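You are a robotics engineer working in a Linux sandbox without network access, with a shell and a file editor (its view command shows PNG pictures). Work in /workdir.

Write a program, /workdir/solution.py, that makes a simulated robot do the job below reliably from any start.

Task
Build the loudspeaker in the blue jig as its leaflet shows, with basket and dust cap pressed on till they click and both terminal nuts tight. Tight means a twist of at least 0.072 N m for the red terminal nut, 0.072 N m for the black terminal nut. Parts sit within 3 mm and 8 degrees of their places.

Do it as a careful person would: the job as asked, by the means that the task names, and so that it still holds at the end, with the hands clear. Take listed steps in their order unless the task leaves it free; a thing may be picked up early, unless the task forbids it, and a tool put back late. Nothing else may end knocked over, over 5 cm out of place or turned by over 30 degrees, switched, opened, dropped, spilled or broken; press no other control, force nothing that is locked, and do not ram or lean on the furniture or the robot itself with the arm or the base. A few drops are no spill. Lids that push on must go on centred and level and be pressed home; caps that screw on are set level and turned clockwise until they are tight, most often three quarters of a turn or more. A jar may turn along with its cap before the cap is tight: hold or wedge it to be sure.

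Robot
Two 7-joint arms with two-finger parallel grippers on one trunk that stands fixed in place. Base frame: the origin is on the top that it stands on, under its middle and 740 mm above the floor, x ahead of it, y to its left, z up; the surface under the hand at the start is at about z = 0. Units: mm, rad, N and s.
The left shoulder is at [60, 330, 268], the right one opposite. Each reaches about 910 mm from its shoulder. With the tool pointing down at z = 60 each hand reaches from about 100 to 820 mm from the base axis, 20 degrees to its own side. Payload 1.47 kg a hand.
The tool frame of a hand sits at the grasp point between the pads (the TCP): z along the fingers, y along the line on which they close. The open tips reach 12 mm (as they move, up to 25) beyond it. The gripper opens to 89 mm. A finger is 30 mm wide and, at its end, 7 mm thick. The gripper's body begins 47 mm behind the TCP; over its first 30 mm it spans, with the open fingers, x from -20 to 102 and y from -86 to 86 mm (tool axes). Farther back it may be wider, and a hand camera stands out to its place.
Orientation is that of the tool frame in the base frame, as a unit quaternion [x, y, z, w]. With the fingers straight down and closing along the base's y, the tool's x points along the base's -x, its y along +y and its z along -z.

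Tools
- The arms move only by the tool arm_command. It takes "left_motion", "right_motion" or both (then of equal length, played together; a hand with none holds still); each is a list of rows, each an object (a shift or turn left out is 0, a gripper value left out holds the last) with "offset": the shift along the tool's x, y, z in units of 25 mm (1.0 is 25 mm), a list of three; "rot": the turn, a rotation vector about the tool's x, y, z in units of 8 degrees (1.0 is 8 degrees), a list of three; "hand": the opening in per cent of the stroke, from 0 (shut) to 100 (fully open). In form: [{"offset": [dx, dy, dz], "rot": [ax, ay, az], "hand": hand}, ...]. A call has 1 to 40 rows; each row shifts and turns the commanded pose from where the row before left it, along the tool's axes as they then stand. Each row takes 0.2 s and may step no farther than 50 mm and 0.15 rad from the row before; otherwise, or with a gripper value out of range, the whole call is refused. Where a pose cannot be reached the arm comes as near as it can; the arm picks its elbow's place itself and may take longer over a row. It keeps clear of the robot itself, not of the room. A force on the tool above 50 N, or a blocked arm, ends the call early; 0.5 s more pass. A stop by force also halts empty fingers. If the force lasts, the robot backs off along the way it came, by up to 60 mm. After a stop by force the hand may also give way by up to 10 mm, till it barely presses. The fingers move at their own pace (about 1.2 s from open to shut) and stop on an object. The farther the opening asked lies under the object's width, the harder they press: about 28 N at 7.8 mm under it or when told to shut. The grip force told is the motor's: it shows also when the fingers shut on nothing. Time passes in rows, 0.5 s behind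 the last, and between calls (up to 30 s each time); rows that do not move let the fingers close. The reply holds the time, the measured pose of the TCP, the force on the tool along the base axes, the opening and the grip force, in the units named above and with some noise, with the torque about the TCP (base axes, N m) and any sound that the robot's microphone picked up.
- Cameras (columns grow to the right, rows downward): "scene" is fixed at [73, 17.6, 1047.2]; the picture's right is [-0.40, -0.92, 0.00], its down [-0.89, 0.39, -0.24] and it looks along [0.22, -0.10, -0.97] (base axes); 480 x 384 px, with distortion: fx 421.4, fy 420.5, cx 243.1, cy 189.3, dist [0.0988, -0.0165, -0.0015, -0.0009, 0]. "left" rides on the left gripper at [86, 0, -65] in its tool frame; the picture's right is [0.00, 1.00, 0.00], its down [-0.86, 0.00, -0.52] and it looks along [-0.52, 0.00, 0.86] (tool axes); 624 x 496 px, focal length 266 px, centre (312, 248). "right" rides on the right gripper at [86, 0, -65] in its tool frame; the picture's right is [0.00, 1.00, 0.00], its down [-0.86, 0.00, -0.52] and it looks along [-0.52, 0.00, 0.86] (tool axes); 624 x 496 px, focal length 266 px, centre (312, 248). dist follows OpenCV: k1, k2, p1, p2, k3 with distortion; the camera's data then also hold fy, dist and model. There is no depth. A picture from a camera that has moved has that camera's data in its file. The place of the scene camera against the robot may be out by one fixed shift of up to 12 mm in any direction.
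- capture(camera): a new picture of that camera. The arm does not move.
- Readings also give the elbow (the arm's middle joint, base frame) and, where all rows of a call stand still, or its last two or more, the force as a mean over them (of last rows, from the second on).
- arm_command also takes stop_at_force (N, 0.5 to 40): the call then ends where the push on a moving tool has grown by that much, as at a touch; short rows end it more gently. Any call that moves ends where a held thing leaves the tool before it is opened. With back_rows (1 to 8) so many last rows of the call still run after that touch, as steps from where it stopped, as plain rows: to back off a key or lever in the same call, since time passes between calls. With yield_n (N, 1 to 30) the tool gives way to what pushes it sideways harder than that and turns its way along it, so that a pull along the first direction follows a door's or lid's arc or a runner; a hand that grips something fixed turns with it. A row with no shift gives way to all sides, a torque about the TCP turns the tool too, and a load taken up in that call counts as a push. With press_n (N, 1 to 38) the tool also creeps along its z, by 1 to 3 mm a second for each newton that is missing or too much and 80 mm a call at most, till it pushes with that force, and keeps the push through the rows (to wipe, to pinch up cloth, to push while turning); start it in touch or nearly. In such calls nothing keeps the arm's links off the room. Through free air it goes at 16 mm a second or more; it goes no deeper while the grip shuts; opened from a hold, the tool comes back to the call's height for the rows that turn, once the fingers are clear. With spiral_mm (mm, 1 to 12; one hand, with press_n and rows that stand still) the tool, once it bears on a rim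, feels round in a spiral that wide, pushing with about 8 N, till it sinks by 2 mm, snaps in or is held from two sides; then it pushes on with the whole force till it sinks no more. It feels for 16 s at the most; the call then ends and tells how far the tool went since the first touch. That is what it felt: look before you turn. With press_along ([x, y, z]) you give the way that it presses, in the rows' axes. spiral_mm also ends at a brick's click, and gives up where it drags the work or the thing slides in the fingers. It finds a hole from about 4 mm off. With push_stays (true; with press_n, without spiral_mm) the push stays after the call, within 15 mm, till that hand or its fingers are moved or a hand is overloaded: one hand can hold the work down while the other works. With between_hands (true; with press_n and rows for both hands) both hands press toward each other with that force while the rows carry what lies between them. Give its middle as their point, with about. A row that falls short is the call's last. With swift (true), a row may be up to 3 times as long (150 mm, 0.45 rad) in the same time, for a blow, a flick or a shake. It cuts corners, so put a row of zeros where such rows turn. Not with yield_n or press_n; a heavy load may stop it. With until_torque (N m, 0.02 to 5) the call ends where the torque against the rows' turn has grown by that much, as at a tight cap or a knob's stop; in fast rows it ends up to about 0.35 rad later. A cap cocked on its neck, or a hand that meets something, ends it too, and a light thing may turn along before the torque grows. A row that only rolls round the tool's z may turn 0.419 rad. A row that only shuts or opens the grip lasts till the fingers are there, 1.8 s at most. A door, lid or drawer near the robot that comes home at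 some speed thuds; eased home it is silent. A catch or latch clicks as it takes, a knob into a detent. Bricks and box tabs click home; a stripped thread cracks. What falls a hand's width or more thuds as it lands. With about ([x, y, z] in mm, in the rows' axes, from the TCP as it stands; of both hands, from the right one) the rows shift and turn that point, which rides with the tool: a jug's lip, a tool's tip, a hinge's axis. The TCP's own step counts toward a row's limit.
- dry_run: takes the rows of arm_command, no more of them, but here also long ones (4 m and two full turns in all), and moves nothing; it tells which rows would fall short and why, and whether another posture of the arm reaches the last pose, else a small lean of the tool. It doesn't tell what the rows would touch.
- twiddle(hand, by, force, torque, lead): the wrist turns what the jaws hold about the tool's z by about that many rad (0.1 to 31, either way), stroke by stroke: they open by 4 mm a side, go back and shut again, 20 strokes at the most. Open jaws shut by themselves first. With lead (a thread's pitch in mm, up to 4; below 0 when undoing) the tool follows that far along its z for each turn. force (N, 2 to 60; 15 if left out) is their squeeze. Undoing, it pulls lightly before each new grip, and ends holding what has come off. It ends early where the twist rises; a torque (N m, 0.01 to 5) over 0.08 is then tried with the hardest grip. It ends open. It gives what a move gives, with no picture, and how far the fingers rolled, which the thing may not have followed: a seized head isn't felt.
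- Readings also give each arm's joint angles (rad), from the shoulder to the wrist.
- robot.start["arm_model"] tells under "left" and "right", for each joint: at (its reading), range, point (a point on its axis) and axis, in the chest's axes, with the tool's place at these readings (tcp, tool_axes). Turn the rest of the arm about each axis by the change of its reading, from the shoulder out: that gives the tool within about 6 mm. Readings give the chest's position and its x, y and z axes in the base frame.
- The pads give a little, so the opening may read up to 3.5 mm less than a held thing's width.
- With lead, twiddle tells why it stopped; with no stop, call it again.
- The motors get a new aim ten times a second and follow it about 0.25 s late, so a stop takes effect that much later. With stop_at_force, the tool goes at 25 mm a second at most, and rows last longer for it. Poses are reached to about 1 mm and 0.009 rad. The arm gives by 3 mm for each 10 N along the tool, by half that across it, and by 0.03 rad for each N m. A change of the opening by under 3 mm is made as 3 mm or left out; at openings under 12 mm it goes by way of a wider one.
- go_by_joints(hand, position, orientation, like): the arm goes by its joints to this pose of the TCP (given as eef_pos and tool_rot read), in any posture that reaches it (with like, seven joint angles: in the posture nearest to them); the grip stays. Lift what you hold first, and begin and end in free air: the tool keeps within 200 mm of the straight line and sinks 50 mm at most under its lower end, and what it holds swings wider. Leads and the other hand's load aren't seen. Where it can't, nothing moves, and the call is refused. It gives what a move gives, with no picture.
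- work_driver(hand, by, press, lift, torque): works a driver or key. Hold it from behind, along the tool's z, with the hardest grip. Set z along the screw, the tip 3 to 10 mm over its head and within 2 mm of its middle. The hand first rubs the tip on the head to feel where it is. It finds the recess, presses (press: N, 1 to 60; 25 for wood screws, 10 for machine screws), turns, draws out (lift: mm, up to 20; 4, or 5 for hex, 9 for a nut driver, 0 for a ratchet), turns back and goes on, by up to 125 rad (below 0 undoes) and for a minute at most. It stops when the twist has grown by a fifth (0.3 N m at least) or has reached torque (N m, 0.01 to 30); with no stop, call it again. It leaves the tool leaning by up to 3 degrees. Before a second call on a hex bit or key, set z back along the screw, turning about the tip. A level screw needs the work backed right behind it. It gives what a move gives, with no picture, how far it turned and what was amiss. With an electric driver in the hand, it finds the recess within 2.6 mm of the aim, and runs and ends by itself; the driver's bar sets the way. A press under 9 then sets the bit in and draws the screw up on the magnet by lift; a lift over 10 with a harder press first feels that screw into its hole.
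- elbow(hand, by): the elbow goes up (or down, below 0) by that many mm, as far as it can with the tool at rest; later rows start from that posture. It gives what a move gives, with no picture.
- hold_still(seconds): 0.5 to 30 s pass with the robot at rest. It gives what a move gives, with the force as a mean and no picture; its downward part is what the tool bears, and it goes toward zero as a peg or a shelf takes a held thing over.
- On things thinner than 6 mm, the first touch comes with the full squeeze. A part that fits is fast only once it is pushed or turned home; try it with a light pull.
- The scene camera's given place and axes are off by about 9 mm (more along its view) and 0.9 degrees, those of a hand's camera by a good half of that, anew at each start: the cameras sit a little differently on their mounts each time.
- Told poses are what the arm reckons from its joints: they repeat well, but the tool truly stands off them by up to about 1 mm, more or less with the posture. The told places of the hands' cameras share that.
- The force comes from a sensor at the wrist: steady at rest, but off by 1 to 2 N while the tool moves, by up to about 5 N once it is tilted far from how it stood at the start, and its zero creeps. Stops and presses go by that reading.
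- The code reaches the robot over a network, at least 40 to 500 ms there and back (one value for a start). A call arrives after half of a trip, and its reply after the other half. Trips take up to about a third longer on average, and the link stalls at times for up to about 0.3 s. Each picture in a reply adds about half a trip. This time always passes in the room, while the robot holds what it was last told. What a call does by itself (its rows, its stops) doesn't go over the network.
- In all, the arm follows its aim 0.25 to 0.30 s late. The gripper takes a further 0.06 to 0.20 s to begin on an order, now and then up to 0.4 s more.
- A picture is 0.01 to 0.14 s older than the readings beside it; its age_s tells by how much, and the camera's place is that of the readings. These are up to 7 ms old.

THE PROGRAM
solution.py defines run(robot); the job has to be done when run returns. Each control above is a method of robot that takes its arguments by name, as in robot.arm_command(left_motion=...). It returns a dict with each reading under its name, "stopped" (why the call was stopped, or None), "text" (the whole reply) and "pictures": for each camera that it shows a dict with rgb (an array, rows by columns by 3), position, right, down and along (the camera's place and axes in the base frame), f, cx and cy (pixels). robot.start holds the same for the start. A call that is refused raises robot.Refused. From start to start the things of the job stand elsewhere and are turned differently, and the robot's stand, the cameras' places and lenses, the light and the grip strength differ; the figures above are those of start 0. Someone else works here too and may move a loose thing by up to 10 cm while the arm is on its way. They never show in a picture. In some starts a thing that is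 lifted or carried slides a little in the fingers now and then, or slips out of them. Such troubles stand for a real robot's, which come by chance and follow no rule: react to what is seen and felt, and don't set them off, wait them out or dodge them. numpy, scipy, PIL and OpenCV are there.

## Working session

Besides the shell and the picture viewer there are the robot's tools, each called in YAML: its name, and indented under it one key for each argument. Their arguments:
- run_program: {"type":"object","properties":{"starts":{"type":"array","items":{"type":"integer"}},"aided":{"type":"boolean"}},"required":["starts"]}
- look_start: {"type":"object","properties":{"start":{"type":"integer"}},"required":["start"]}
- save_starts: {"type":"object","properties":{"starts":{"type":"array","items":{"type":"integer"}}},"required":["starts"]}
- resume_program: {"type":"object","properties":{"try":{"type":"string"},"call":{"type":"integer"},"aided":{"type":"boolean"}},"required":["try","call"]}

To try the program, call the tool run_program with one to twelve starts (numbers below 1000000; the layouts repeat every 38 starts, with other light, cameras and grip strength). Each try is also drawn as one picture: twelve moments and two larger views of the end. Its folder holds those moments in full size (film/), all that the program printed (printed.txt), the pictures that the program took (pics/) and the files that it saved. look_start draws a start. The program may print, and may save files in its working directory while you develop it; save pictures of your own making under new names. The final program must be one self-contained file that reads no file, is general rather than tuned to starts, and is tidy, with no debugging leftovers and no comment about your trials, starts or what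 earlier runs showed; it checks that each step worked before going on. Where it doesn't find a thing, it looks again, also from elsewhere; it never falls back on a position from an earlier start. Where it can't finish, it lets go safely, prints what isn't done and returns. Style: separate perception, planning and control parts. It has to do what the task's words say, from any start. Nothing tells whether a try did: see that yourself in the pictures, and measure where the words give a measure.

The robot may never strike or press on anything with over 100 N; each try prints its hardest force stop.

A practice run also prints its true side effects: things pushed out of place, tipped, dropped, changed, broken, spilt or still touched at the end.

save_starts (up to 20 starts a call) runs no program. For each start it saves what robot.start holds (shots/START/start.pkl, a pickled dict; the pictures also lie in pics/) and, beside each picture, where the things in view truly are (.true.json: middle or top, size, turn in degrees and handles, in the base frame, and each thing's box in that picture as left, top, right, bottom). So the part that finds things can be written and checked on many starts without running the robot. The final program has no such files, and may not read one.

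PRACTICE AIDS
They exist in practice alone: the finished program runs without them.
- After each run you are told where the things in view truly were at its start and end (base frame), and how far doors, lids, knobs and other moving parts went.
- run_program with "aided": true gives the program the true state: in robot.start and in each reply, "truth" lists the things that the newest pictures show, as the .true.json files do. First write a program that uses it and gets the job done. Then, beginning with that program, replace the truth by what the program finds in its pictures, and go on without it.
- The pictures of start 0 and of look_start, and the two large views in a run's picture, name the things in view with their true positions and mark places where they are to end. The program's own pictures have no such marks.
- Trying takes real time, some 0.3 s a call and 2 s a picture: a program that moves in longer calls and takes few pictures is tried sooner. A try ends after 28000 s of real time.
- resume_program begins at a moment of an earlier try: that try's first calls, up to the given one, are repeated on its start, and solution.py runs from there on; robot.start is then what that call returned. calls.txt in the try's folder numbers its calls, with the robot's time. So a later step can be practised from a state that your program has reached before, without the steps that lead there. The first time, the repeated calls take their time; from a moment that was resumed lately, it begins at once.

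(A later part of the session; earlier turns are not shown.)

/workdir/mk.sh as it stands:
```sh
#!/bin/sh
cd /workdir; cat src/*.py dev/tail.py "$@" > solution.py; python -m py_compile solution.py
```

```bash
cd /workdir && cat src/k_*.py; cat dev/tight.py; cat dev/off.py; cat /tmp/a.py
```

```text
# ======================================================================================
# Control: the job
# ======================================================================================

ATTEMPTS = 8
HARDEST_PRESS = 42.0
TIGHT = 0.13
NUT_PITCH = 0.8


class Builder(Handler):
    """Builds the loudspeaker with the right hand."""

    def inspect(self, step, proud):
        """Checks that the last part sits on its seat, or so far above it. Measures it and the basket anew."""
        scene, thing = self.scene, self.scene.built[-1]
        views = [self.look()]
        for _ in range(3):
            views += self.look_at(thing, [view.eye for view in views])
            for basket in [part for part in scene.built[:-1] if part.shape is BASKET]:
                fitted, support = refine(basket, views, scene.around(basket), 3, 1, 1)
                basket.pose = fitted.pose if support > GOOD_MATCH else basket.pose
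                print('  basket', step_between(scene.jig.pose, fitted.pose).round(1), round(support, 2))  # DEV
            thing.pose = seat = shift(z=proud) @ seat_of(scene, step)
            fitted, support = refine(thing, views, scene.around(thing), 3, 2, 2, (5, 3, 2, 1.5, 1.5))
            print('  built', thing.shape, step_between(seat, fitted.pose).round(1), round(support, 2), sits(fitted, seat))  # DEV
            NOTE('built', fitted, views, scene.around(thing))  # DEV
            if support > 0.45 and sits(fitted, seat):
                thing.pose = fitted.pose
                return True
        return False

    def fit(self, step):
        """Brings a part to its seat, unless it has fallen into it."""
        arm, scene, seat = self.arm, self.scene, shift(z=step.proud) @ seat_of(self.scene, step)
        goal = Thing(step.shape, seat)
        in_the_way = [thing for thing in scene.overhanging(goal, seat[2, 3] - 4) if thing.shape is not step.shape]
        self.clear_away(in_the_way, [goal])
        thing, arm.heard = self.search(step.shape), ''
        if sits(thing, seat):
            scene.loose.remove(thing)
        else:
            self.place(thing, step, seat)
        scene.built.append(goal)
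        if not self.inspect(step, 0 if step.shape in COLLARS.values() or clicked(arm.heard) else step.proud):
            self.lose(scene.built.pop())
            raise Trouble(f'the {step.shape} does not sit right')

    def place(self, thing, step, seat):
        seats = [seat @ spin for spin in ALL_ROUND] if step.shape.round else [seat]

        def ways_for(load, least=0.3):
            return placings(self.planner, load, seats, self.arm.posture, least)

        for _ in range(5):
            if self.take(thing, ways_for):
                way = self.bring(lambda: ways_for(self.scene.load, -0.5))
                self.arm.heard = ''
                self.insert(step, way.pose)
                self.release(way)
                return
            self.set_aside()
            thing = self.search(step.shape)
        raise Trouble(f'no grip suits the {step.shape}')

    def insert(self, step, pose):
        """Lowers the hand to a pose. If the part catches on an edge, feels round for the way in."""
        arm = self.arm
        arm.glide(shift(z=step.mouth + 5) @ pose, stop_at_force=TOUCH)
        arm.line(shift(z=-1.5) @ pose, 1.5, stop_at_force=TOUCH)
        print('  seat', step_between(pose, arm.pose).round(1), arm.reading('contact_force'))  # DEV
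        self.feel_load()
        if arm.pose[2, 3] - pose[2, 3] > 1.4:
            arm.play([{}] * 2, press_n=6, spiral_mm=4)
            print('  spiral', step_between(pose, arm.pose).round(1), arm.reading('contact_force'), arm.reply['stopped'])  # DEV
        if arm.pose[2, 3] - pose[2, 3] > 2.5:
            raise Trouble(f'the {step.shape} does not go in')

    def press_home(self, thing):
        """Presses on a part with the fingertips, straight down and ever harder, until it clicks.

        The load spreads open fingers a little. The opening asked follows that, or they would jerk back.
        """
        arm, (opening, height) = self.arm, PRESS_SPOTS[thing.shape]
        yaws = heading(thing.place - self.planner.chain.shoulder) + np.array([0, 25, -25, 180])
        way = first(reaches_down(self.planner, thing.place + (height + 4) * UP, yaws, opening, arm.posture, [thing]),
                    f'press on the {thing.shape}')
        pose = shift(z=self.overreach) @ way.pose
        arm.set_opening(opening)
        arm.travel(way.hover, way.posture)
        arm.glide(pose, stop_at_force=TOUCH)
        zero = arm.reading('contact_force')
        arm.line(shift(z=-5) @ arm.aim, 2)
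        for _ in range(25):
            force = arm.reading('contact_force') - zero
            print('  press', step_between(pose, arm.pose).round(1)[:3], force.round(1), arm.opening, arm.heard)  # DEV
            if clicked(arm.heard) or force[2] > HARDEST_PRESS:
                break
            sideways = 0.7 * (pose - arm.pose)[:3, 3] + 0.1 * force
            arm.line(shift(*sideways[:2], -1.5) @ arm.aim, 0.5, opening and arm.opening)
        arm.line(pose, 3, opening and (opening + arm.opening) / 2)
        arm.rise(30)
        if not clicked(arm.heard):
            raise Trouble(f'the {thing.shape} did not click')

    def screw_down(self, step):
        """Runs a nut down its stud stroke by stroke, and tightens it."""
        arm, nut, grip = self.arm, self.scene.built[-1], GRIPS[step.shape][0]
        seat = seat_of(self.scene, step)[:3, 3]
        tips = np.r_[(seat + nut.place)[:2] / 2, seat[2] + grip.height]
        ways = reaches_down(self.planner, tips, range(0, 360, 15), grip.width + 7, arm.posture, [nut], 1.0)
        way = first(sorted(ways, key=lambda way: way.posture[6]), f'turn the {nut.shape}')
        sweep = min(270.0, np.degrees(self.planner.chain.high[6] - way.posture[6]) - 5)
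        stroke = [{'rot': [0, 0, sweep / 30 / 8], 'offset': [0, 0, 1.0 / 30 / 25]}] * 30
        arm.set_opening(way.opening)
        arm.travel(way.hover, way.posture)
        snug = False
        for count in range(20):
            arm.glide(shift(z=max(nut.place[2] - seat[2], 0) + self.overreach) @ way.pose, stop_at_force=TOUCH)
            arm.set_opening(0)
            if abs(arm.opening - grip.width) > 3:
                raise Trouble(f'the fingers missed the {nut.shape}')
            tight = snug and self.tighten()
            snug = not snug and arm.play(stroke, until_torque=0.06, **({'press_n': 3} if count % 10 == 0 else {}))
            print('  stroke', round(sweep), step_between(way.pose, arm.pose).round(1), arm.reading('contact_force'), arm.reading('torque')[2], bool(snug), arm.heard)  # DEV
            nut.pose = shift(z=-NUT_PITCH * sweep / 360) @ nut.pose
            arm.set_opening(grip.width + 4.5)
            arm.rise(14)
            if tight:
                return
            arm.set_opening(way.opening)
            arm.swing(way.hover, way.posture)
        raise Trouble(f'the {nut.shape} does not get tight')

    def tighten(self):
        """Turns the held nut on in small steps, until the wrist at rest feels that it is tight. Tells if it is."""
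        arm = self.arm
        twists = [arm.reading('torque')[2]]
        while len(twists) < 24 and min(twists[-2:]) < TIGHT:
            arm.line(arm.aim @ turn(z=3))
            twists.append(arm.reading('torque')[2])
        print('  twists', np.array(twists))  # DEV
        return min(twists[-2:]) >= TIGHT

    def do(self, step):
        """Carries out a step. Tells whether the part is then seen in its place."""
        print('  ---', step.shape, self.arm.reply['t'], self.robot.n)  # DEV
        self.persist(self.fit, step)
        if step.shape in PRESS_SPOTS:
            self.persist(self.press_home, self.scene.built[-1])
        elif step.shape in NUTS.values():
            self.persist(self.screw_down, step)
        else:
            return True
        return self.inspect(step, 0)

    def persist(self, action, *arguments):
        """Tries an action several times, and puts things in order between the tries."""
        for attempt in range(ATTEMPTS):
            try:
                if attempt:
                    self.empty_hand()
                if self.lost:
                    self.find_lost()
                return action(*arguments)
            except Trouble as trouble:
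                print(f'Trouble: {trouble}.')
                if 'was not found' in str(trouble) and attempt > 2: break  # DEV
        raise Trouble('too many tries failed')

    def empty_hand(self):
        """Sets down what the hand still holds, or notes that it has dropped it, and lifts the hand."""
        arm, scene = self.arm, self.scene
        if self.holds():
            arm.rise(25)
            self.set_aside()
            return
        if scene.load:
            self.lose(Thing(scene.load.shape, arm.pose @ scene.load.pose))
        elif arm.reading('finger_force') > 5:
            arm.set_opening(arm.opening + 5)
        scene.load = None
        arm.rise(25)

    def withdraw(self):
        self.empty_hand()
        self.arm.travel(tool_pose(self.scene.jig.place * [0, 1, 0] + [340, 0, 260], 0))


def clicked(sounds):
    return bool(re.search('snap|click', sounds))


def run(robot):
    builder, not_done = Builder(robot), list(STEPS)
    try:
        builder.park_left_arm()
        builder.explore()
        builder.persist(builder.feel_table)
        print('  prepared', builder.scene.missing(), round(builder.overreach, 1), builder.arm.bias.round(1), step_between(CAMERA_MOUNT, builder.camera.mount).round(1))  # DEV
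        for step in STEPS:
            if builder.do(step):
                not_done.remove(step)
    except Trouble as trouble:
        print(f'Giving up: {trouble}.')
    try:
        if builder.scene.jig:
            builder.persist(builder.withdraw)
    except Trouble:
        print('The hand could not be taken clear.')
    print('Not done: ' + ', '.join(step.shape.name for step in not_done) if not_done else 'The loudspeaker is built.')
exec(open('/workdir/dev/off.py').read())
q=np.array([-1.007,-0.581,0.627,2.297,0.335,1.346,2.601])
def cases():
    for k,p in [(0,(362,-466)),(9,(144,-499)),(10,(345,-773)),(16,(318,-571)),(28,(618,-374)),(31,(401,-467)),(31,(2,-74)),(33,(344,-576)),(5,(208,-431))]:
        sc,pl=layout(k);sc.wall+=2;yield k,sc,pl,min(sc.loose,key=lambda t:length(t.place[:2]-p))
    r=Rec('022_start7');pl=r.planner();yield 7,pl.scene,pl,min(pl.scene.loose,key=lambda t:length(t.place[:2]-(48,-463)))
    V,cam,th,sc=loadc('/workdir/runs/011_start24');sc,pl=layout(24);yield 24,sc,pl,min(th,key=lambda t:length(t.place[:2]-RIGHT_COLUMN.at))
import glob,pickle,json,time,sys,os
exec(''.join(open(f).read() for f in sorted(glob.glob('/workdir/src/*.py'))))
np.set_printoptions(precision=2,suppress=True,linewidth=170)
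def draw(view,thing,others=(),size=300,pad=10,label=''):
    o=Outline.of(thing,view,others);uv=view.project(carry(thing.pose,o.points));al=view.project(thing.skin())
    lo=np.clip(al.min(0)-pad,0,[600,470]).astype(int);hi=np.clip(al.max(0)+pad,lo+16,[624,496]).astype(int)
    z=min(size/(hi-lo));im=cv2.resize(view.rgb[lo[1]:hi[1],lo[0]:hi[0],::-1],None,fx=z,fy=z,interpolation=cv2.INTER_CUBIC)
    im=(255*(im/255.)**.75).astype(np.uint8)
    for q,w in zip(uv,o.weights): cv2.circle(im,tuple(((q-lo+.5)*z).astype(int)),1 if w==1 and size>250 else 0,(0,255,0) if w==1 else (255,0,255),-1)
    im=im[::-1,::-1].copy();cv2.putText(im,label,(2,12),0,.42,(0,255,255),1);return im
def tile(ims,n,name='/workdir/v/a.jpg'):
    h=max(i.shape[0] for i in ims);w=max(i.shape[1] for i in ims)
    o=np.zeros((h*((len(ims)+n-1)//n),w*n,3),np.uint8)
    for k,i in enumerate(ims): o[k//n*h:k//n*h+i.shape[0],k%n*w:k%n*w+i.shape[1]]=i
    cv2.imwrite(name,o,[1,90])
NAMES={'pole plate':POLE_PLATE,'copper ring':COPPER_RING,'ring magnet':MAGNET,'top plate':TOP_PLATE,'speaker basket':BASKET,'red terminal collar':COLLARS['red'],'black terminal collar':COLLARS['black'],'red terminal nut':NUTS['red'],'black terminal nut':NUTS['black'],'yellow spider':SPIDER,'speaker cone':CONE,'dust cap':DUST_CAP,'gasket segment':GASKET,'cone stand':CONE_STAND,'loudspeaker leaflet':LEAFLET}
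def true_thing(t):
    sh=NAMES.get(t['name'])
    if sh is None: return None
    x,y,z=t['centre'];P=flat(x,y,t['foot_top_z'][0] if not t['tilt'] else 0,t['yaw']+90)
    P=P@shift({BASKET:13,GASKET:6,LEAFLET:-96.5}.get(sh,0));th=Thing(sh,P);th.tilt=t['tilt'];return th
def truth_of(k):
    T={}
    for c in ('scene','right','left'):
        for t in json.load(open(f'/workdir/shots/{k%38}/pics/000_{c}.true.json'))['things']: T[(t['name'],tuple(t['centre']))]=t
    return list(T.values())
def load(d):
    S=pickle.load(open(d+'/shots.pkl','rb'));cam=Camera(S[0]);V=[View(s,cam,s['w']) for s in S];T={}
    for s,v in zip(S,V):
        v.tag=s['tag']
        for t in s.get('truth') or []: T[(t['name'],tuple(t['centre']))]=t
    for t in truth_of(int(d.split('start')[-1])): T[(t['name'],tuple(t['centre']))]=t
    return V,cam,list(T.values())
DS=sorted(glob.glob('/workdir/runs/011_*'))+['/workdir/runs/010_start3','/workdir/runs/010_start25']
def loadc(d):
    V,cam,T=load(d);sc=Scene();cam.mount,jp=pickle.load(open('/workdir/dev/cal.pkl','rb'))[d];sc.jig=Thing(JIG,jp);sc.wall=jp[1,3]-360
    th=[x for x in map(true_thing,T) if x];return V,cam,th,sc
SH={s.name:s for s in STOCK+[JIG,LEAFLET]}
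class Rec:
    def __init__(s,d):
        s.d=d=sorted(glob.glob(f'/workdir/runs/{d}'))[-1];s.__dict__.update(pickle.load(open(d+'/rec.pkl','rb')));s.last=s.states[max(s.states)]
        s.cam=Camera(s.shots[0]);s.cam.mount=s.last['mount'];s.cam.table_hue=s.last['hue'];s.c={};s.k=int(d.split('start')[-1].split('_')[0])
    def v(s,i):
        if i not in s.c: p=s.shots[i];s.c[i]=View(dict(p,rgb=cv2.imdecode(p['rgb'],1)),s.cam,p['w']);s.c[i].index=i
        return s.c[i]
    def V(s,r): return [s.v(i) for i in r]
    def scene(s,n=None):
        st=s.states[n] if n is not None else s.last;T=lambda t:t and Thing(SH[t[0]],t[1]);c=Scene()
        c.wall,c.jig,c.leaflet,c.loose,c.built=st['wall'],T(st['jig']),T(st['leaflet']),[T(t) for t in st['loose']],[T(t) for t in st['built']];return c
    def planner(s,n=None): return Planner(Chain(pickle.load(open(f'/workdir/shots/{s.k%38}/start.pkl','rb')),'right'),s.scene(n))
    def show(s,sel=lambda tag,name:True,n=6,size=300,pad=14):
        tile([draw(s.v(i),Thing(SH[name],pose),[Thing(SH[a],b) for a,b in o],size,pad,f'{i} {tag} {name}') for tag,name,pose,vs,m,o in s.notes if sel(tag,name) for i in vs],n)
    def pics(s,r,n=4,f=.6):
        ims=[cv2.resize(s.v(i).rgb[::-1,::-1,::-1],None,fx=f,fy=f,interpolation=cv2.INTER_AREA) for i in r]
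        for i,im in zip(r,ims): cv2.putText(im,str(i),(2,14),0,.5,(0,255,255),1)
        tile(ims,n)
def layout(k):
    T=truth_of(k);th=[x for x in map(true_thing,T) if x];sc=Scene()
    L=[t for t in T if t['name']=='loudspeaker leaflet']
    if not L: return None,None
    x,y,_=L[0]['centre'];sc.jig=Thing(JIG,flat(x-254,y));sc.wall=y-360
    sc.leaflet=[t for t in th if t.shape is LEAFLET][0];sc.loose=[t for t in th if t.shape is not LEAFLET]
    return sc,Planner(Chain(pickle.load(open(f'/workdir/shots/{k%38}/start.pkl','rb')),'right'),sc)
def NOTE(*a): pass
JIGS=pickle.load(open('/workdir/dev/jigs.pkl','rb'))
def layout(k):
    T=truth_of(k);th=[x for x in map(true_thing,T) if x];sc=Scene();x,y=np.ravel(JIGS[k])[:2]
    sc.jig=Thing(JIG,flat(x,y));sc.wall=y-360
    L=[t for t in th if t.shape is LEAFLET];sc.leaflet=L[0] if L else Thing(LEAFLET,shift(x+157,y));sc.loose=[t for t in th if t.shape is not LEAFLET]
    return sc,Planner(Chain(pickle.load(open(f'/workdir/shots/{k%38}/start.pkl','rb')),'right'),sc)
exec(open('/workdir/dev/tight.py').read())
for k in (0,2,3,5,6,7):
    sc=Rec(f'022_start{k}').scene();s0=layout(k)[0];print(k,round(sc.wall-s0.wall,1),(sc.jig.place-s0.jig.place).round(1),step_between(s0.leaflet.pose,sc.leaflet.pose).round(1))
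for k,sc,pl,t in cases():
    if t.shape.round: t.pose=shift(*t.place)
    I=[o for o in sc.loose if o.shape is CONE and k in(10,24)];g=next(grasps(pl,t,q,I),None)
    t1=time.time();d=next(drags(pl,t,q,I),None)
    print(k,t.shape,t.place.round(),g and g.lean,round(time.time()-t1),*(((d.path[-2]-d.pose)[:2,3].round(),(carry(d.pose,(0,0,24))-t.place).round(),d.pose[:3,2],d.pose[:3,0],round(d.merit,1),pl.room_clearance(pl.postures([d.path])[0][0],Hand(0)).min().round(1)) if d else ()))
```

```bash
cd /workdir && ./mk.sh && nproc && free -g | head -2 && df -h /workdir | tail -1
```

```text
2
               total        used        free      shared  buff/cache   available
Mem:               3           0           3           0           0           3
/dev/vda        252G  2.9G   79G   4% /
```

run_program:
  starts: [39,42,44,50,51,57]

```text
start 39: the program ran to its end; ended at 1660 s after 935 calls; force stops 0; side effects: none; picture: runs/025_start39/film.png
truly, at the start (base frame, mm): pole plate middle [215.0, 104.0, 11.0], turned -177.0 degrees; copper ring middle [332.0, 225.0, 3.0], turned 61.0 degrees; ring magnet middle [405.0, 224.0, 6.0], turned -64.0 degrees; top plate middle [210.0, 223.0, 6.0], turned -156.0 degrees; red terminal collar middle [284.0, -221.0, 4.0], turned -158.0 degrees; black terminal collar middle [457.0, -88.0, 4.0], turned 125.0 degrees; yellow spider middle [220.0, -15.0, 4.0], turned -95.0 degrees; speaker cone middle [341.0, -330.0, 24.0], turned -141.0 degrees; gasket segment middle [211.0, -306.0, 5.0], turned -83.0 degrees; gasket segment middle [318.0, -422.0, 5.0], turned -93.0 degrees; gasket segment middle [263.0, -295.0, 5.0], turned 86.0 degrees; gasket segment middle [393.0, -281.0, 5.0], turned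 22.0 degrees; speaker basket middle [393.0, 40.0, 29.0], turned -65.0 degrees; red terminal nut middle [118.0, -158.0, 6.0], turned -35.0 degrees; black terminal nut middle [268.0, -462.0, 6.0], turned 167.0 degrees; dust cap middle [384.0, -215.0, 7.0], turned -46.0 degrees
truly, at the end (base frame, mm): pole plate middle [385.0, -135.0, 17.0], turned 138.0 degrees; copper ring middle [385.0, -135.0, 17.0], turned 31.0 degrees; ring magnet middle [385.0, -135.0, 17.0], turned -128.0 degrees; top plate middle [385.0, -134.0, 28.0], turned 136.0 degrees; red terminal collar middle [314.0, -107.0, 79.0], turned -140.0 degrees; black terminal collar middle [309.0, -142.0, 78.0], turned 136.0 degrees; yellow spider middle [386.0, -136.0, 46.0], turned -119.0 degrees; speaker cone middle [386.0, -135.0, 49.0], turned -69.0 degrees; gasket segment middle [387.0, -94.0, 79.0], turned 15.0 degrees; gasket segment middle [436.0, -137.0, 74.0], turned -89.0 degrees; gasket segment middle [340.0, -128.0, 79.0], turned 80.0 degrees; gasket segment middle [384.0, -185.0, 74.0], turned 178.0 degrees; speaker basket middle [374.0, -134.0, 60.0], turned -99.0 degrees; red terminal nut middle [315.0, -107.0, 89.0], turned -169.0 degrees; black terminal nut middle [309.0, -143.0, 88.0], turned 81.0 degrees; dust cap middle [388.0, -136.0, 68.0], turned -9.0 degrees
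Trouble: the gasket segment does not sit right.
The gasket segment has slid in the fingers.
Trouble: there is no way to put the gasket segment down.
Trouble: the gasket segment does not sit right.
Trouble: the fingers do not hold the gasket segment.
Trouble: the gasket segment does not sit right.
The loudspeaker is built.
cpu 120

start 42: the program ran to its end; ended at 882 s after 457 calls; force stops 0; side effects: none; picture: runs/025_start42/film.png
truly, at the start (base frame, mm): pole plate middle [280.0, -32.0, 11.0], turned -25.0 degrees; copper ring middle [221.0, -234.0, 3.0], turned 6.0 degrees; ring magnet middle [259.0, 203.0, 6.0], turned -178.0 degrees; top plate middle [476.0, -256.0, 6.0], turned 64.0 degrees; red terminal collar middle [378.0, 15.0, 4.0], turned -69.0 degrees; black terminal collar middle [544.0, -452.0, 4.0], turned -9.0 degrees; yellow spider middle [391.0, -246.0, 4.0], turned -92.0 degrees; speaker cone middle [282.0, -406.0, 24.0], turned 176.0 degrees; gasket segment middle [114.0, -223.0, 5.0], turned 118.0 degrees; gasket segment middle [302.0, -279.0, 5.0], turned 44.0 degrees; gasket segment middle [221.0, -146.0, 5.0], turned 53.0 degrees; speaker basket middle [417.0, 195.0, 29.0], turned 80.0 degrees; red terminal nut middle [560.0, -404.0, 6.0], turned -132.0 degrees; black terminal nut middle [453.0, -74.0, 6.0], turned 28.0 degrees; dust cap middle [490.0, -145.0, 7.0], turned 10.0 degrees; cone stand middle [490.0, -380.0, 12.0], turned -90.0 degrees
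truly, at the end (base frame, mm): 
The red nut has slid in the fingers.
Trouble: the red nut does not sit right.
Moving the gasket segment out of the way.
Trouble: the hand fell short.
Moving the gasket segment out of the way.
Trouble: it is not clear how the red nut lies.
Trouble: a move was refused: it found no way there; nothing moved.
Trouble: a move was refused: it found no way there; nothing moved.
Trouble: a move was refused: it found no way there; nothing moved.
Trouble: a move was refused: it found no way there; nothing moved.
Trouble: a move was refused: it found no way there; nothing moved.
Giving up: too many tries failed.
Not done: red nut, black nut, spider, cone, dust cap, gasket segment, gasket segment, gasket segment, gasket segment
cpu 95

start 44: the program ran to its end; ended at 1443 s after 725 calls; force stops 0; side effects: none; picture: runs/025_start44/film.png
truly, at the start (base frame, mm): pole plate middle [103.0, -186.0, 11.0], turned 176.0 degrees; copper ring middle [420.0, -255.0, 3.0], turned -15.0 degrees; ring magnet middle [234.0, -180.0, 6.0], turned 10.0 degrees; top plate middle [289.0, -9.0, 6.0], turned -140.0 degrees; red terminal collar middle [243.0, -268.0, 4.0], turned -72.0 degrees; black terminal collar middle [379.0, -622.0, 4.0], turned -137.0 degrees; yellow spider middle [109.0, -648.0, 4.0], turned -39.0 degrees; speaker cone middle [72.0, -515.0, 24.0], turned -55.0 degrees; gasket segment middle [250.0, -587.0, 5.0], turned -57.0 degrees; gasket segment middle [568.0, -678.0, 5.0], turned -53.0 degrees; gasket segment middle [166.0, -487.0, 5.0], turned -102.0 degrees; gasket segment middle [422.0, -328.0, 5.0], turned 54.0 degrees; speaker basket middle [397.0, -157.0, 29.0], turned -91.0 degrees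; red terminal nut middle [182.0, -329.0, 6.0], turned -46.0 degrees; black terminal nut middle [364.0, -517.0, 6.0], turned 43.0 degrees; dust cap middle [316.0, -634.0, 7.0], turned -104.0 degrees
truly, at the end (base frame, mm): copper ring middle [335.0, -385.0, 17.0], turned -16.0 degrees; top plate middle [335.0, -386.0, 26.0], turned 144.0 degrees; black terminal collar middle [257.0, -402.0, 71.0], turned -45.0 degrees; speaker cone middle [335.0, -385.0, 47.0], turned 86.0 degrees; gasket segment middle [384.0, -388.0, 73.0], turned -92.0 degrees; gasket segment middle [335.0, -436.0, 73.0], turned 179.0 degrees; gasket segment middle [286.0, -385.0, 73.0], turned 89.0 degrees; gasket segment middle [336.0, -336.0, 73.0], turned -1.0 degrees; speaker basket middle [322.0, -386.0, 57.0], turned -91.0 degrees; red terminal nut middle [258.0, -366.0, 81.0], turned 5.0 degrees; black terminal nut middle [257.0, -402.0, 81.0], turned 7.0 degrees; dust cap middle [335.0, -385.0, 66.0], turned -75.0 degrees; loudspeaker leaflet middle [583.0, -363.0, 133.0], turned -90.0 degrees; two-way speaker leaflet middle [589.0, 340.0, 133.0], turned -90.0 degrees; cone stand middle [440.0, -630.0, 12.0], turned -90.0 degrees; open speaker cabinet middle [310.0, 340.0, 49.0], turned -90.0 degrees
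The loudspeaker is built.
cpu 94

start 50: the program ran to its end; ended at 1542 s after 897 calls; force stops 0; side effects: none; picture: runs/025_start50/film.png
truly, at the start (base frame, mm): copper ring middle [474.0, -129.0, 3.0], turned 54.0 degrees; ring magnet middle [250.0, 117.0, 6.0], turned -113.0 degrees; top plate middle [374.0, -34.0, 6.0], turned -82.0 degrees; red terminal collar middle [486.0, -186.0, 4.0], turned -50.0 degrees; black terminal collar middle [240.0, -26.0, 4.0], turned 143.0 degrees; yellow spider middle [261.0, -247.0, 4.0], turned -170.0 degrees; speaker cone middle [360.0, -408.0, 24.0], turned 86.0 degrees; gasket segment middle [76.0, -430.0, 5.0], turned 44.0 degrees; gasket segment middle [218.0, -469.0, 5.0], turned 67.0 degrees; gasket segment middle [312.0, -525.0, 5.0], turned -152.0 degrees; gasket segment middle [192.0, -343.0, 5.0], turned 23.0 degrees; speaker basket middle [449.0, 110.0, 29.0], turned 163.0 degrees; red terminal nut middle [322.0, -314.0, 6.0], turned -68.0 degrees; black terminal nut middle [436.0, -307.0, 6.0], turned -151.0 degrees; dust cap middle [454.0, -247.0, 7.0], turned -126.0 degrees; loudspeaker leaflet middle [649.0, -143.0, 133.0], turned -90.0 degrees
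truly, at the end (base frame, mm): copper ring middle [385.0, -185.0, 17.0], turned 98.0 degrees; ring magnet middle [386.0, -185.0, 17.0], turned -160.0 degrees; top plate middle [386.0, -186.0, 26.0], turned -98.0 degrees; red terminal collar middle [308.0, -167.0, 71.0], turned -123.0 degrees; black terminal collar middle [307.0, -203.0, 71.0], turned 61.0 degrees; yellow spider middle [386.0, -186.0, 44.0], turned -162.0 degrees; speaker cone middle [385.0, -186.0, 47.0], turned 74.0 degrees; gasket segment middle [386.0, -236.0, 73.0], turned 179.0 degrees; gasket segment middle [436.0, -186.0, 73.0], turned -90.0 degrees; gasket segment middle [386.0, -136.0, 73.0], turned 0.0 degrees; gasket segment middle [336.0, -185.0, 73.0], turned 90.0 degrees; speaker basket middle [373.0, -185.0, 57.0], turned -90.0 degrees; red terminal nut middle [308.0, -167.0, 81.0], turned -80.0 degrees; black terminal nut middle [308.0, -203.0, 81.0], turned -176.0 degrees; dust cap middle [385.0, -186.0, 66.0], turned -68.0 degrees; loudspeaker leaflet middle [651.0, -142.0, 133.0], turned -90.0 degrees
Trouble: the gasket segment is not between the fingers.
Trouble: the hand fell short.
Trouble: a move was refused: it found no way there; nothing moved.
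Drawing the gasket segment into the open.
Trouble: the hand fell short.
Trouble: there is no way to take the gasket segment.
Trouble: the hand fell short.
Trouble: the hand fell short.
Drawing the gasket segment into the open.
The loudspeaker is built.
cpu 183

start 51: the program ran to its end; ended at 762 s after 425 calls; force stops 0; side effects: none; picture: runs/025_start51/film.png
truly, at the start (base frame, mm): pole plate middle [135.0, -163.0, 11.0], turned 159.0 degrees; copper ring middle [512.0, -13.0, 3.0], turned 87.0 degrees; ring magnet middle [339.0, 206.0, 6.0], turned -79.0 degrees; top plate middle [201.0, 145.0, 6.0], turned -164.0 degrees; red terminal collar middle [315.0, -30.0, 4.0], turned 23.0 degrees; black terminal collar middle [243.0, -81.0, 4.0], turned -92.0 degrees; yellow spider middle [452.0, -36.0, 4.0], turned -87.0 degrees; speaker cone middle [230.0, -378.0, 24.0], turned 85.0 degrees; gasket segment middle [492.0, -245.0, 5.0], turned 106.0 degrees; gasket segment middle [208.0, -277.0, 5.0], turned -33.0 degrees; gasket segment middle [375.0, -361.0, 5.0], turned -77.0 degrees; gasket segment middle [493.0, -151.0, 5.0], turned 39.0 degrees; speaker basket middle [434.0, 87.0, 29.0], turned -85.0 degrees; red terminal nut middle [269.0, 75.0, 6.0], turned 61.0 degrees; black terminal nut middle [283.0, -232.0, 6.0], turned 38.0 degrees; dust cap middle [435.0, -277.0, 7.0], turned -23.0 degrees
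truly, at the end (base frame, mm): pole plate middle [386.0, -135.0, 17.0], turned -51.0 degrees; copper ring middle [386.0, -135.0, 17.0], turned 11.0 degrees; ring magnet middle [386.0, -135.0, 17.0], turned -123.0 degrees; top plate middle [386.0, -135.0, 26.0], turned -162.0 degrees; red terminal collar middle [308.0, -117.0, 71.0], turned -10.0 degrees; black terminal collar middle [309.0, -154.0, 71.0], turned -140.0 degrees; yellow spider middle [452.0, -36.0, 4.0], turned -87.0 degrees; speaker cone middle [230.0, -378.0, 24.0], turned 85.0 degrees; gasket segment middle [492.0, -245.0, 5.0], turned 106.0 degrees; gasket segment middle [208.0, -277.0, 5.0], turned -33.0 degrees; gasket segment middle [375.0, -361.0, 5.0], turned -77.0 degrees; gasket segment middle [493.0, -151.0, 5.0], turned 39.0 degrees; speaker basket middle [373.0, -135.0, 57.0], turned -90.0 degrees; red terminal nut middle [307.0, -118.0, 81.0], turned 163.0 degrees; black terminal nut middle [283.0, -232.0, 6.0], turned 38.0 degrees; dust cap middle [435.0, -277.0, 7.0], turned -23.0 degrees
Trouble: stopped (right hand): the held thing left the tool; the commanded pose is now the measured one.
Moving the basket out of the way.
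Trouble: the basket is not where it was.
Moving the basket out of the way.
Trouble: stopped in row 6 (right hand): the held thing left the tool.
Trouble: the fingers missed the red nut.
Trouble: the fingers missed the red nut.
Trouble: the fingers missed the red nut.
Trouble: the fingers missed the red nut.
Trouble: the fingers missed the red nut.
Trouble: the fingers missed the red nut.
Trouble: the fingers missed the red nut.
Trouble: the fingers missed the red nut.
Giving up: too many tries failed.
Not done: red nut, black nut, spider, cone, dust cap, gasket segment, gasket segment, gasket segment, gasket segment
cpu 74

start 57: the program ran to its end; ended at 1431 s after 772 calls; force stops 0; side effects: none; picture: runs/025_start57/film.png
truly, at the start (base frame, mm): pole plate middle [476.0, -373.0, 11.0], turned 129.0 degrees; copper ring middle [242.0, -184.0, 3.0], turned -52.0 degrees; ring magnet middle [201.0, -287.0, 6.0], turned -158.0 degrees; top plate middle [121.0, -150.0, 6.0], turned -24.0 degrees; red terminal collar middle [479.0, -541.0, 4.0], turned -93.0 degrees; black terminal collar middle [379.0, -642.0, 4.0], turned -137.0 degrees; yellow spider middle [358.0, -581.0, 4.0], turned 6.0 degrees; speaker cone middle [162.0, -557.0, 24.0], turned -118.0 degrees; gasket segment middle [378.0, -704.0, 5.0], turned -14.0 degrees; gasket segment middle [268.0, -720.0, 5.0], turned 84.0 degrees; gasket segment middle [163.0, -455.0, 5.0], turned 145.0 degrees; gasket segment middle [193.0, -719.0, 5.0], turned 115.0 degrees; speaker basket middle [417.0, -108.0, 29.0], turned 87.0 degrees; red terminal nut middle [361.0, -256.0, 6.0], turned -157.0 degrees; black terminal nut middle [289.0, -273.0, 6.0], turned -113.0 degrees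; dust cap middle [379.0, -319.0, 7.0], turned -151.0 degrees
truly, at the end (base frame, mm): pole plate middle [385.0, -435.0, 17.0], turned 72.0 degrees; ring magnet middle [384.0, -435.0, 17.0], turned -22.0 degrees; speaker cone middle [384.0, -435.0, 47.0], turned -88.0 degrees; gasket segment middle [385.0, -386.0, 73.0], turned -1.0 degrees; gasket segment middle [434.0, -435.0, 73.0], turned -90.0 degrees; gasket segment middle [335.0, -434.0, 73.0], turned 90.0 degrees; gasket segment middle [385.0, -485.0, 73.0], turned -180.0 degrees; speaker basket middle [371.0, -435.0, 57.0], turned -90.0 degrees; red terminal nut middle [306.0, -417.0, 81.0], turned 124.0 degrees; black terminal nut middle [306.0, -453.0, 81.0], turned -122.0 degrees; dust cap middle [384.0, -435.0, 66.0], turned -116.0 degrees; loudspeaker leaflet middle [645.0, -445.0, 133.0], turned -91.0 degrees; cone stand middle [490.0, -680.0, 12.0], turned -90.0 degrees; two-way speaker leaflet middle [639.0, 290.0, 133.0], turned -90.0 degrees; open speaker cabinet middle [360.0, 290.0, 49.0], turned -90.0 degrees
The gasket segment has slid in the fingers.
Trouble: the gasket segment does not sit right.
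The loudspeaker is built.
cpu 96
```

```bash
cd /workdir && ./pr 025_start39 | grep -v -e '^found' -e '^stroke' | sed -n '18,200p'
```

```text
load 58.0 [0.1 0 0] 0.82 [-0.5 0.1 0.7 0.1 -0.7 0] 0.86
seat [0.8 -0.3 0 0 -0.1 0.1] [-1.6 -0.5 3.3]
built ring magnet [0.7 0.1 0.2 -0.3 0.3 0] 0.93 True
--- top plate 238.2 131
locate top plate [0.1 0 -0.1] [209 222.4 1.1] 0.94
down top plate lean 0 54 True [-0.2 -0.3 -0.2 0.2 0 0] 0.81
load 53.1 [-0.1 0.1 0] 0.71 [-0.3 0.2 0.2 0.1 -0.3 0] 0.74
seat [0.6 0.2 -0.2 0.1 0 0.1] [0.6 0.2 0.4]
built top plate [0.5 0 -0.3 -0.9 -0.1 0] 0.85 True
--- basket 278.5 155
locate basket [-0.1 0 0.3 0 0 0.1] [404 44.9 0.6] 0.78
down basket lean 0 18.5 True [-0.4 0.4 -0.1 0 0 -0.1] 0.83
load 18.0 [0 0 0 0 0 0.3] 0.79 [-0.1 0.1 0.2 0.1 -0.1 0.3] 0.79
seat [0.5 -0.2 0.2 0.1 -0.2 0.3] [-0.1 0.6 0.9]
built basket [0.3 0.2 -0.2 0 -0.2 -0.4] 0.8 True
press [0.2 0 -5.1] [-0.2 -0.3 0] 33.6 
press [0.5 0.1 -5.2] [-1.3 -1.4 3.4] 33.1 
press [0.7 -0.2 -5.6] [-3.5 -1.8 10.6] 33.6 
press [0.5 0.2 -5.7] [-4.6 -3.4 14] 33.9 
press [0.5 0.6 -7.1] [-1.8 -0.9 12.5] 33.9 snap
built basket [-0.2 0.2 0.3 -0.1 -0.2 -0.2] 0.79 True
--- black collar 343.3 195
locate black collar [0 -0.2 -0.1] [456.7 -88.6 0.2] 0.99
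down black collar lean 0 15 True [0.1 -0.3 0.1 0 0 0.1] 0.83
load 14.8 [-0.3 0.1 0] 0.98 [-0.9 0.1 0.7 0.2 -0.4 0] 0.98
seat [0.1 0.1 -1.1 0 -0.3 -0.2] [0.2 0.7 0.1]
basket [1.6 0.1 28.4 -0.1 0 -0.3] 0.8
built black collar [0.3 0.4 0.3 0.3 -0.3 0] 0.96 True
--- red collar 381.6 219
locate red collar [-0.2 0 -0.2] [283.1 -221.5 0] 0.92
down red collar lean 0 15 True [0.3 0 0.2 0.1 -0.1 0.3] 0.94
load 14.8 [-0.5 0.1 0] 0.98 [-1 0.1 0.5 0.6 -0.5 0] 0.98
seat [-0.2 0.3 -1.3 0.1 0.1 -0.1] [0.3 0.4 -0.5]
basket [1.5 0.1 28.5 -0.1 -0.1 -0.4] 0.8
built red collar [0.2 0 0.5 0.3 0.3 0] 0.92 True
--- red nut 419.8 244
locate red nut [0.1 0 0.3] [117.3 -158.5 0.3] 0.98
down red nut lean 16 20.5 False [-0.1 0.5 -0.5 0.1 -0.1 0] 0.94
load 20.9 [-0.6 0.3 0.2] 0.83 [-1.2 0.1 1.2 0.5 1.8 -0.1] 0.94
aside [154 -77 29.] 0 [0.1 0 0.1 0 -0.1 0]
locate red nut [0.1 0.1 0.7] [150.1 -77.9 0.7] 0.98
down red nut lean 0 20.5 True [0.5 -0.3 -0.1 0.1 0.1 0.2] 0.94
load 20.9 [-0.1 0.2 0] 0.92 [-1.5 0.3 1.3 -1 -1.2 0] 0.94
seat [0.2 -0.2 0.9 0 0.1 0] [0.4 0.4 0.6]
basket [1.7 0.1 28.5 0.1 -0.2 -0.5] 0.8
built red nut [-0.2 0 0.6 0.6 1 0] 0.9 True
twists [0.02 0.1 0.12 0.14 0.16]
basket [0.6 -1.5 28.1 0 0 -1.6] 0.86
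built red nut [-0.1 0.1 0.5 -0.1 -0.4 0] 0.92 True
--- black nut 671.2 359
locate black nut [-0.1 -0.2 -0.1] [267.7 -462.7 0.3] 1.0
down black nut lean 25 20.5 False [0.2 0.4 0.1 -0.1 0 -0.3] 0.73
load 20.3 [-0.8 0.2 0.4] 0.94 [-3.3 0.2 3.4 0.2 -1 -0.1] 1.0
aside [462 -293 30.] 0 [0.2 0.3 0.2 0 0.1 -0.1]
locate black nut [0.2 0.2 0.5] [462.2 -293.8 0.5] 0.97
down black nut lean 0 20.5 True [-0.1 -0.2 0.1 0.1 -0.1 0.3] 0.86
load 20.9 [-0.1 0.1 0] 0.95 [-1.4 0.3 1.2 -0.4 -1.8 0] 0.97
seat [0 -0.1 4.1 0.2 0 0] [1.1 0.7 0.1]
spiral [-5.6 -2.5 -4.9 0 -0.8 0] [0 0.2 1.5] stopped in row 2 (right hand): it sank and bears again, or is held from two sides; the commanded pose is now the measured one
basket [-1.3 -0.9 28.4 -0.1 -0.1 -0.2] 0.78
built black nut [0 0.4 0.7 0.9 0 0] 0.82 True
twists [0.03 0.13 0.14]
basket [-1 -1.6 28.2 -0.1 -0.1 -1.3] 0.8
built black nut [0 -0.7 0 -1.2 0 0] 0.85 True
--- spider 931.4 474
locate spider [0.2 0.1 0] [219.9 -15.1 -0.1] 0.9
down spider lean 0 28 True [-0.4 0 0 -0.1 -0.1 -0.3] 0.87
load 28.1 [0.2 -0.2 0] 0.86 [0.3 -0.2 -0.3 0.3 -0.5 0] 0.92
seat [0.5 -0.2 -1.2 0.2 -0.1 0] [1 0.3 0.9]
basket [-0.9 -1.3 28.3 0.1 0 -0.5] 0.76
built spider [1.2 -0.1 -0.4 0.1 1.9 0] 0.91 True
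--- cone 972.0 500
locate cone [-0.4 -0.1 -0.2 0 -0.4 0] [340.8 -330 0] 0.96
down cone lean 0 22 True [-0.2 -0.1 0 0.2 -0.1 0] 0.93
load 21.5 [0 0.2 0] 0.93 [0.3 0.3 0 -0.3 0.3 0] 0.94
seat [0.3 0.3 23.7 -0.1 0.1 -0.2] [0.5 0.4 0.5]
spiral [-0.6 0.3 -0.4 0.3 0.2 -0.2] [0.6 0.1 1.3] stopped in row 2 (right hand): it sank and bears again, or is held from two sides; the commanded pose is now the measure
basket [0 -1.5 28.4 -0.2 -0.2 -0.8] 0.84
built cone [-0.2 0.2 0.5 -0.1 0 0] 0.96 True
--- dust cap 1014.0 526
locate dust cap [0 -0.1 0.3] [383.2 -215.2 1.2] 0.99
down dust cap lean 0 30 True [-0.2 0.7 0.3 -0.2 0 0.2] 0.78
load 29.3 [0.2 0 0] 0.85 [0.9 -0.1 -0.7 0.5 0.3 0] 0.91
seat [0.1 0.2 -0.3 0.1 -0.1 -0.2] [0.1 0.5 1.3]
basket [-0.1 -1.4 28.3 0.2 -0.2 -0.7] 0.86
built dust cap [0.2 0.6 -1.2 1.2 0.9 0] 0.76 True
press [0.1 0.2 -4.3] [0 -0.1 0] 0.0 
press [0.6 0.5 -4.7] [-0.3 -0.3 4.3] 0.0 
press [0.6 0.4 -4.8] [-0.4 -0.2 6.3] 0.0 
press [0.5 0.4 -5.8] [-2.1 -0.6 9] 0.0 snap
basket [0.1 -1.6 28.1 -0.3 -0.2 -1.1] 0.84
built dust cap [-0.4 -0.3 -1.1 -2 0.1 0] 0.8 True
--- gasket segment 1075.5 565
locate gasket segment [-0.7 -2.4 0.3 0 0 3] [256.8 -297.1 0.7] 0.73
down gasket segment lean 0 10.5 True [0.5 -0.2 0.5 -0.1 0.2 0.1] 0.59
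load 9.9 [-0.9 0.2 0 0 0 -0.5] 0.88 [-1.5 0.5 0.1 0.1 0.4 0.3] 0.95
seat [-0.4 0.4 0.6 0.1 0.2 0.2] [0.7 -0.2 1.4]
basket [0.2 -1.5 28.3 -0.2 -0.3 -0.7] 0.89
built gasket segment [0.2 1.9 0.2 0.4 0.6 -0.4] 0.86 True
--- gasket segment 1113.6 589
locate gasket segment [-0.5 -0.4 0 0 0 0.1] [216.5 -305.7 0.2] 0.87
down gasket segment lean 16 77.8 False [-0.3 0.3 0 -0.2 0 -0.3] 0.92
load 78.3 [-0.5 0.1 0.2 0.1 0 0.5] 0.97 [-0.9 0 0.6 -0.3 0.2 0.1] 0.97
aside [390 -373 21.] 0 [-0.2 -0.1 0 -0.2 0 -0.2]
locate gasket segment [0.3 -0.4 0.1 0 0 -0.5] [378.3 -366.4 0.1] 0.83
down gasket segment lean 0 10.5 True [0.2 0.2 0.3 -0.1 -0.1 -0.1] 0.92
load 11.9 [0.4 -0.1 0 0 0 0.5] 0.97 [0.7 -0.1 -0.3 -0.3 0.4 0.4] 0.97
seat [0.5 -0.2 -0.6 0.2 -0.2 0.2] [0.2 0 1.8]
basket [0.3 -1.5 28.1 -0.2 -0.4 -0.7] 0.94
built gasket segment [0.7 0.5 0.1 2.2 -0.5 -0.5] 0.83 True
--- gasket segment 1191.7 633
locate gasket segment [-0.9 -0.1 -0.5 0 0 0.1] [323.5 -422.9 0] 0.85
down gasket segment lean 0 10.5 True [0 0.8 0.8 -0.1 -0.1 -0.3] 0.0
load 10.7 [0 -0.5 0 0 0 0.9] 0.62 [-0.1 2.2 -1.2 0 -1.3 -2.9] 0.85
seat [1.7 0.4 1.9 0 -0.2 0.2] [1.1 0.5 4.3]
spiral [2.6 -0.4 -3.3 0.1 -0.8 0.3] [2.4 0.4 6.5] None
basket [2.2 -2 27.9 0.3 0.3 -1.8] 0.6
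built gasket segment [3.2 -1.7 0.8 -0.2 -1.2 4.4] 0.83 False
basket [1.3 -0.7 28 1.1 0.9 -0.9] 0.66
built gasket segment [4.1 -3.9 0.7 -0.1 -1.8 3.4] 0.85 False
basket [1.4 -0.6 28.1 1.6 1 -1] 0.65
built gasket segment [4 -3.9 0.7 -0.1 -2.3 3.5] 0.85 False
Trouble: the gasket segment does not sit right.
locate gasket segment [0 -0.2 0.4 0.3 -0.7 -0.2] [445.7 -140.6 70.2] 0.84
down gasket segment lean 0 10.5 True [0.4 0.1 0 -0.1 -0.2 -0.1] 0.9
load 10.7 [-0.6 0.1 0 0 0 -0.5] 0.47 [0 -2.5 0.3 -2.3 -1.3 -4.8] 0.9
The gasket segment has slid in the fingers.
Trouble: there is no way to put the gasket segment down.
load 10.7 [-0.2 -0.1 0 0 0 -0.4] 0.88 [-0.4 0.2 0.7 -0.6 -0.8 0] 0.89
aside [409 12 28.] 0 [0.7 0.8 0.7 0 0 -0.1]
locate gasket segment [0.3 0.9 0.3 0 0 0.4] [438.3 6.9 0.3] 0.92
down gasket segment lean 0 10.5 True [0.5 -0.7 0.6 0.1 0.1 -0.2] 0.9
load 11.9 [0.5 -0.1 0 0 0 0.4] 0.93 [0.6 -0.1 0.1 -0.3 0.2 0.4] 0.93
seat [1.3 0.1 0.2 0.3 0.1 -0.2] [1.4 1.5 3.1]
basket [0.6 -2 28.1 0.8 1.3 -0.8] 0.73
built gasket segment [2.6 -0.5 0.7 1 -0.8 0.3] 0.75 False
basket [0.3 -1.9 28.2 1 1.7 1.5] 0.68
built gasket segment [1.4 -2.9 -1.1 3.5 5.8 -4.3] 0.87 False
basket [0.2 -1.3 28.5 1.8 1.9 -0.9] 0.69
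built gasket segment [1.5 -1.1 -1.3 3.9 6.1 -1.9] 0.84 False
Trouble: the gasket segment does not sit right.
locate gasket segment [2 -0.6 2 -2.4 -9.3 1] [443.5 -138.6 69.9] 0.86
locate gasket segment [0 0.9 -0.5 1.1 -1.5 0.3] [443.5 -137.7 69.4] 0.8
down gasket segment lean 0 10.5 False [-0.1 0.1 0 -0.1 0.1 -0.3] 0.73
Trouble: the fingers do not hold the gasket segment.
locate gasket segment [0.1 0.4 -0.2 -0.1 0.6 0.3] [443.2 -139.2 67.6] 0.9
down gasket segment lean 0 10.5 False [-0.2 0.1 0.5 0.3 -0.1 -0.2] 0.96
load 11.9 [-0.2 0 0 0 0 0.7] 0.87 [-0.6 0.2 0.6 -0.5 -0.3 0.4] 0.84
aside [449 6 29.] 0 [0 0.2 0.7 0.1 -0.1 0.1]
locate gasket segment [0.5 0.2 0.3 0 0 -0.6] [450.5 6.2 0.3] 0.9
down gasket segment lean 0 10.5 True [-0.3 0 -0.3 0 0 0.1] 0.9
load 11.9 [0 0.1 0] 0.94 [0.2 0.1 -0.4 0.1 0.2 0.2] 0.95
seat [-0.3 0 -0.1 0 0.2 0] [0.3 0 3.5]
basket [0.7 -1.5 28.4 1.5 2.3 -0.9] 0.65
built gasket segment [-1.7 -1.5 0.3 2.1 2.4 -0.2] 0.9 True
--- gasket segment 1544.7 855
locate gasket segment [-0.3 -0.6 -0.1 0 0 0.2] [389.9 -275.4 0.3] 0.83
down gasket segment lean 0 10.5 True [0.2 -0.1 0.2 0.1 0 0.1] 0.95
load 11.9 [0.1 -0.1 0 0 0 0.1] 0.96 [0 -0.1 0.2 0.1 0.3 0.2] 0.95
seat [-0.1 -0.7 -0.4 -0.2 0.2 0.2] [-0.5 -1.3 3.5]
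basket [1.4 -1.2 28.5 1.1 2.5 -4.2] 0.55
built gasket segment [-3.8 0.1 1.3 3.7 2.3 -2.5] 0.77 False
basket [1 -1 29 1.3 2.7 -3.3] 0.58
built gasket segment [3.9 0.2 -0.2 5.8 0.7 4] 0.88 False
basket [1 -0.4 29.6 2.1 2.7 -3.2] 0.55
built gasket segment [3.7 -0.3 -0.7 6.3 1 4] 0.9 False
Trouble: the gasket segment does not sit right.
locate gasket segment [0.2 -0.2 -0.3 0.2 -0.4 0.1] [386.5 -191.6 69] 0.91
down gasket segment lean 0 10.5 True [-0.3 0.2 0.2 0 0.1 0] 0.92
load 11.9 [-0.1 0.2 0 0 0 -1.1] 0.9 [0 0.1 -0.2 0.5 -0.2 -1] 0.91
seat [-0.4 -0.1 -0.9 0.1 0.2 -0.1] [0.9 -2 1.2]
basket [0.5 -0.3 30.2 1.4 3.5 -2] 0.75
built gasket segment [-0.1 0.3 -0.9 4.7 1.9 -0.3] 0.85 True
The loudspeaker is built.
```

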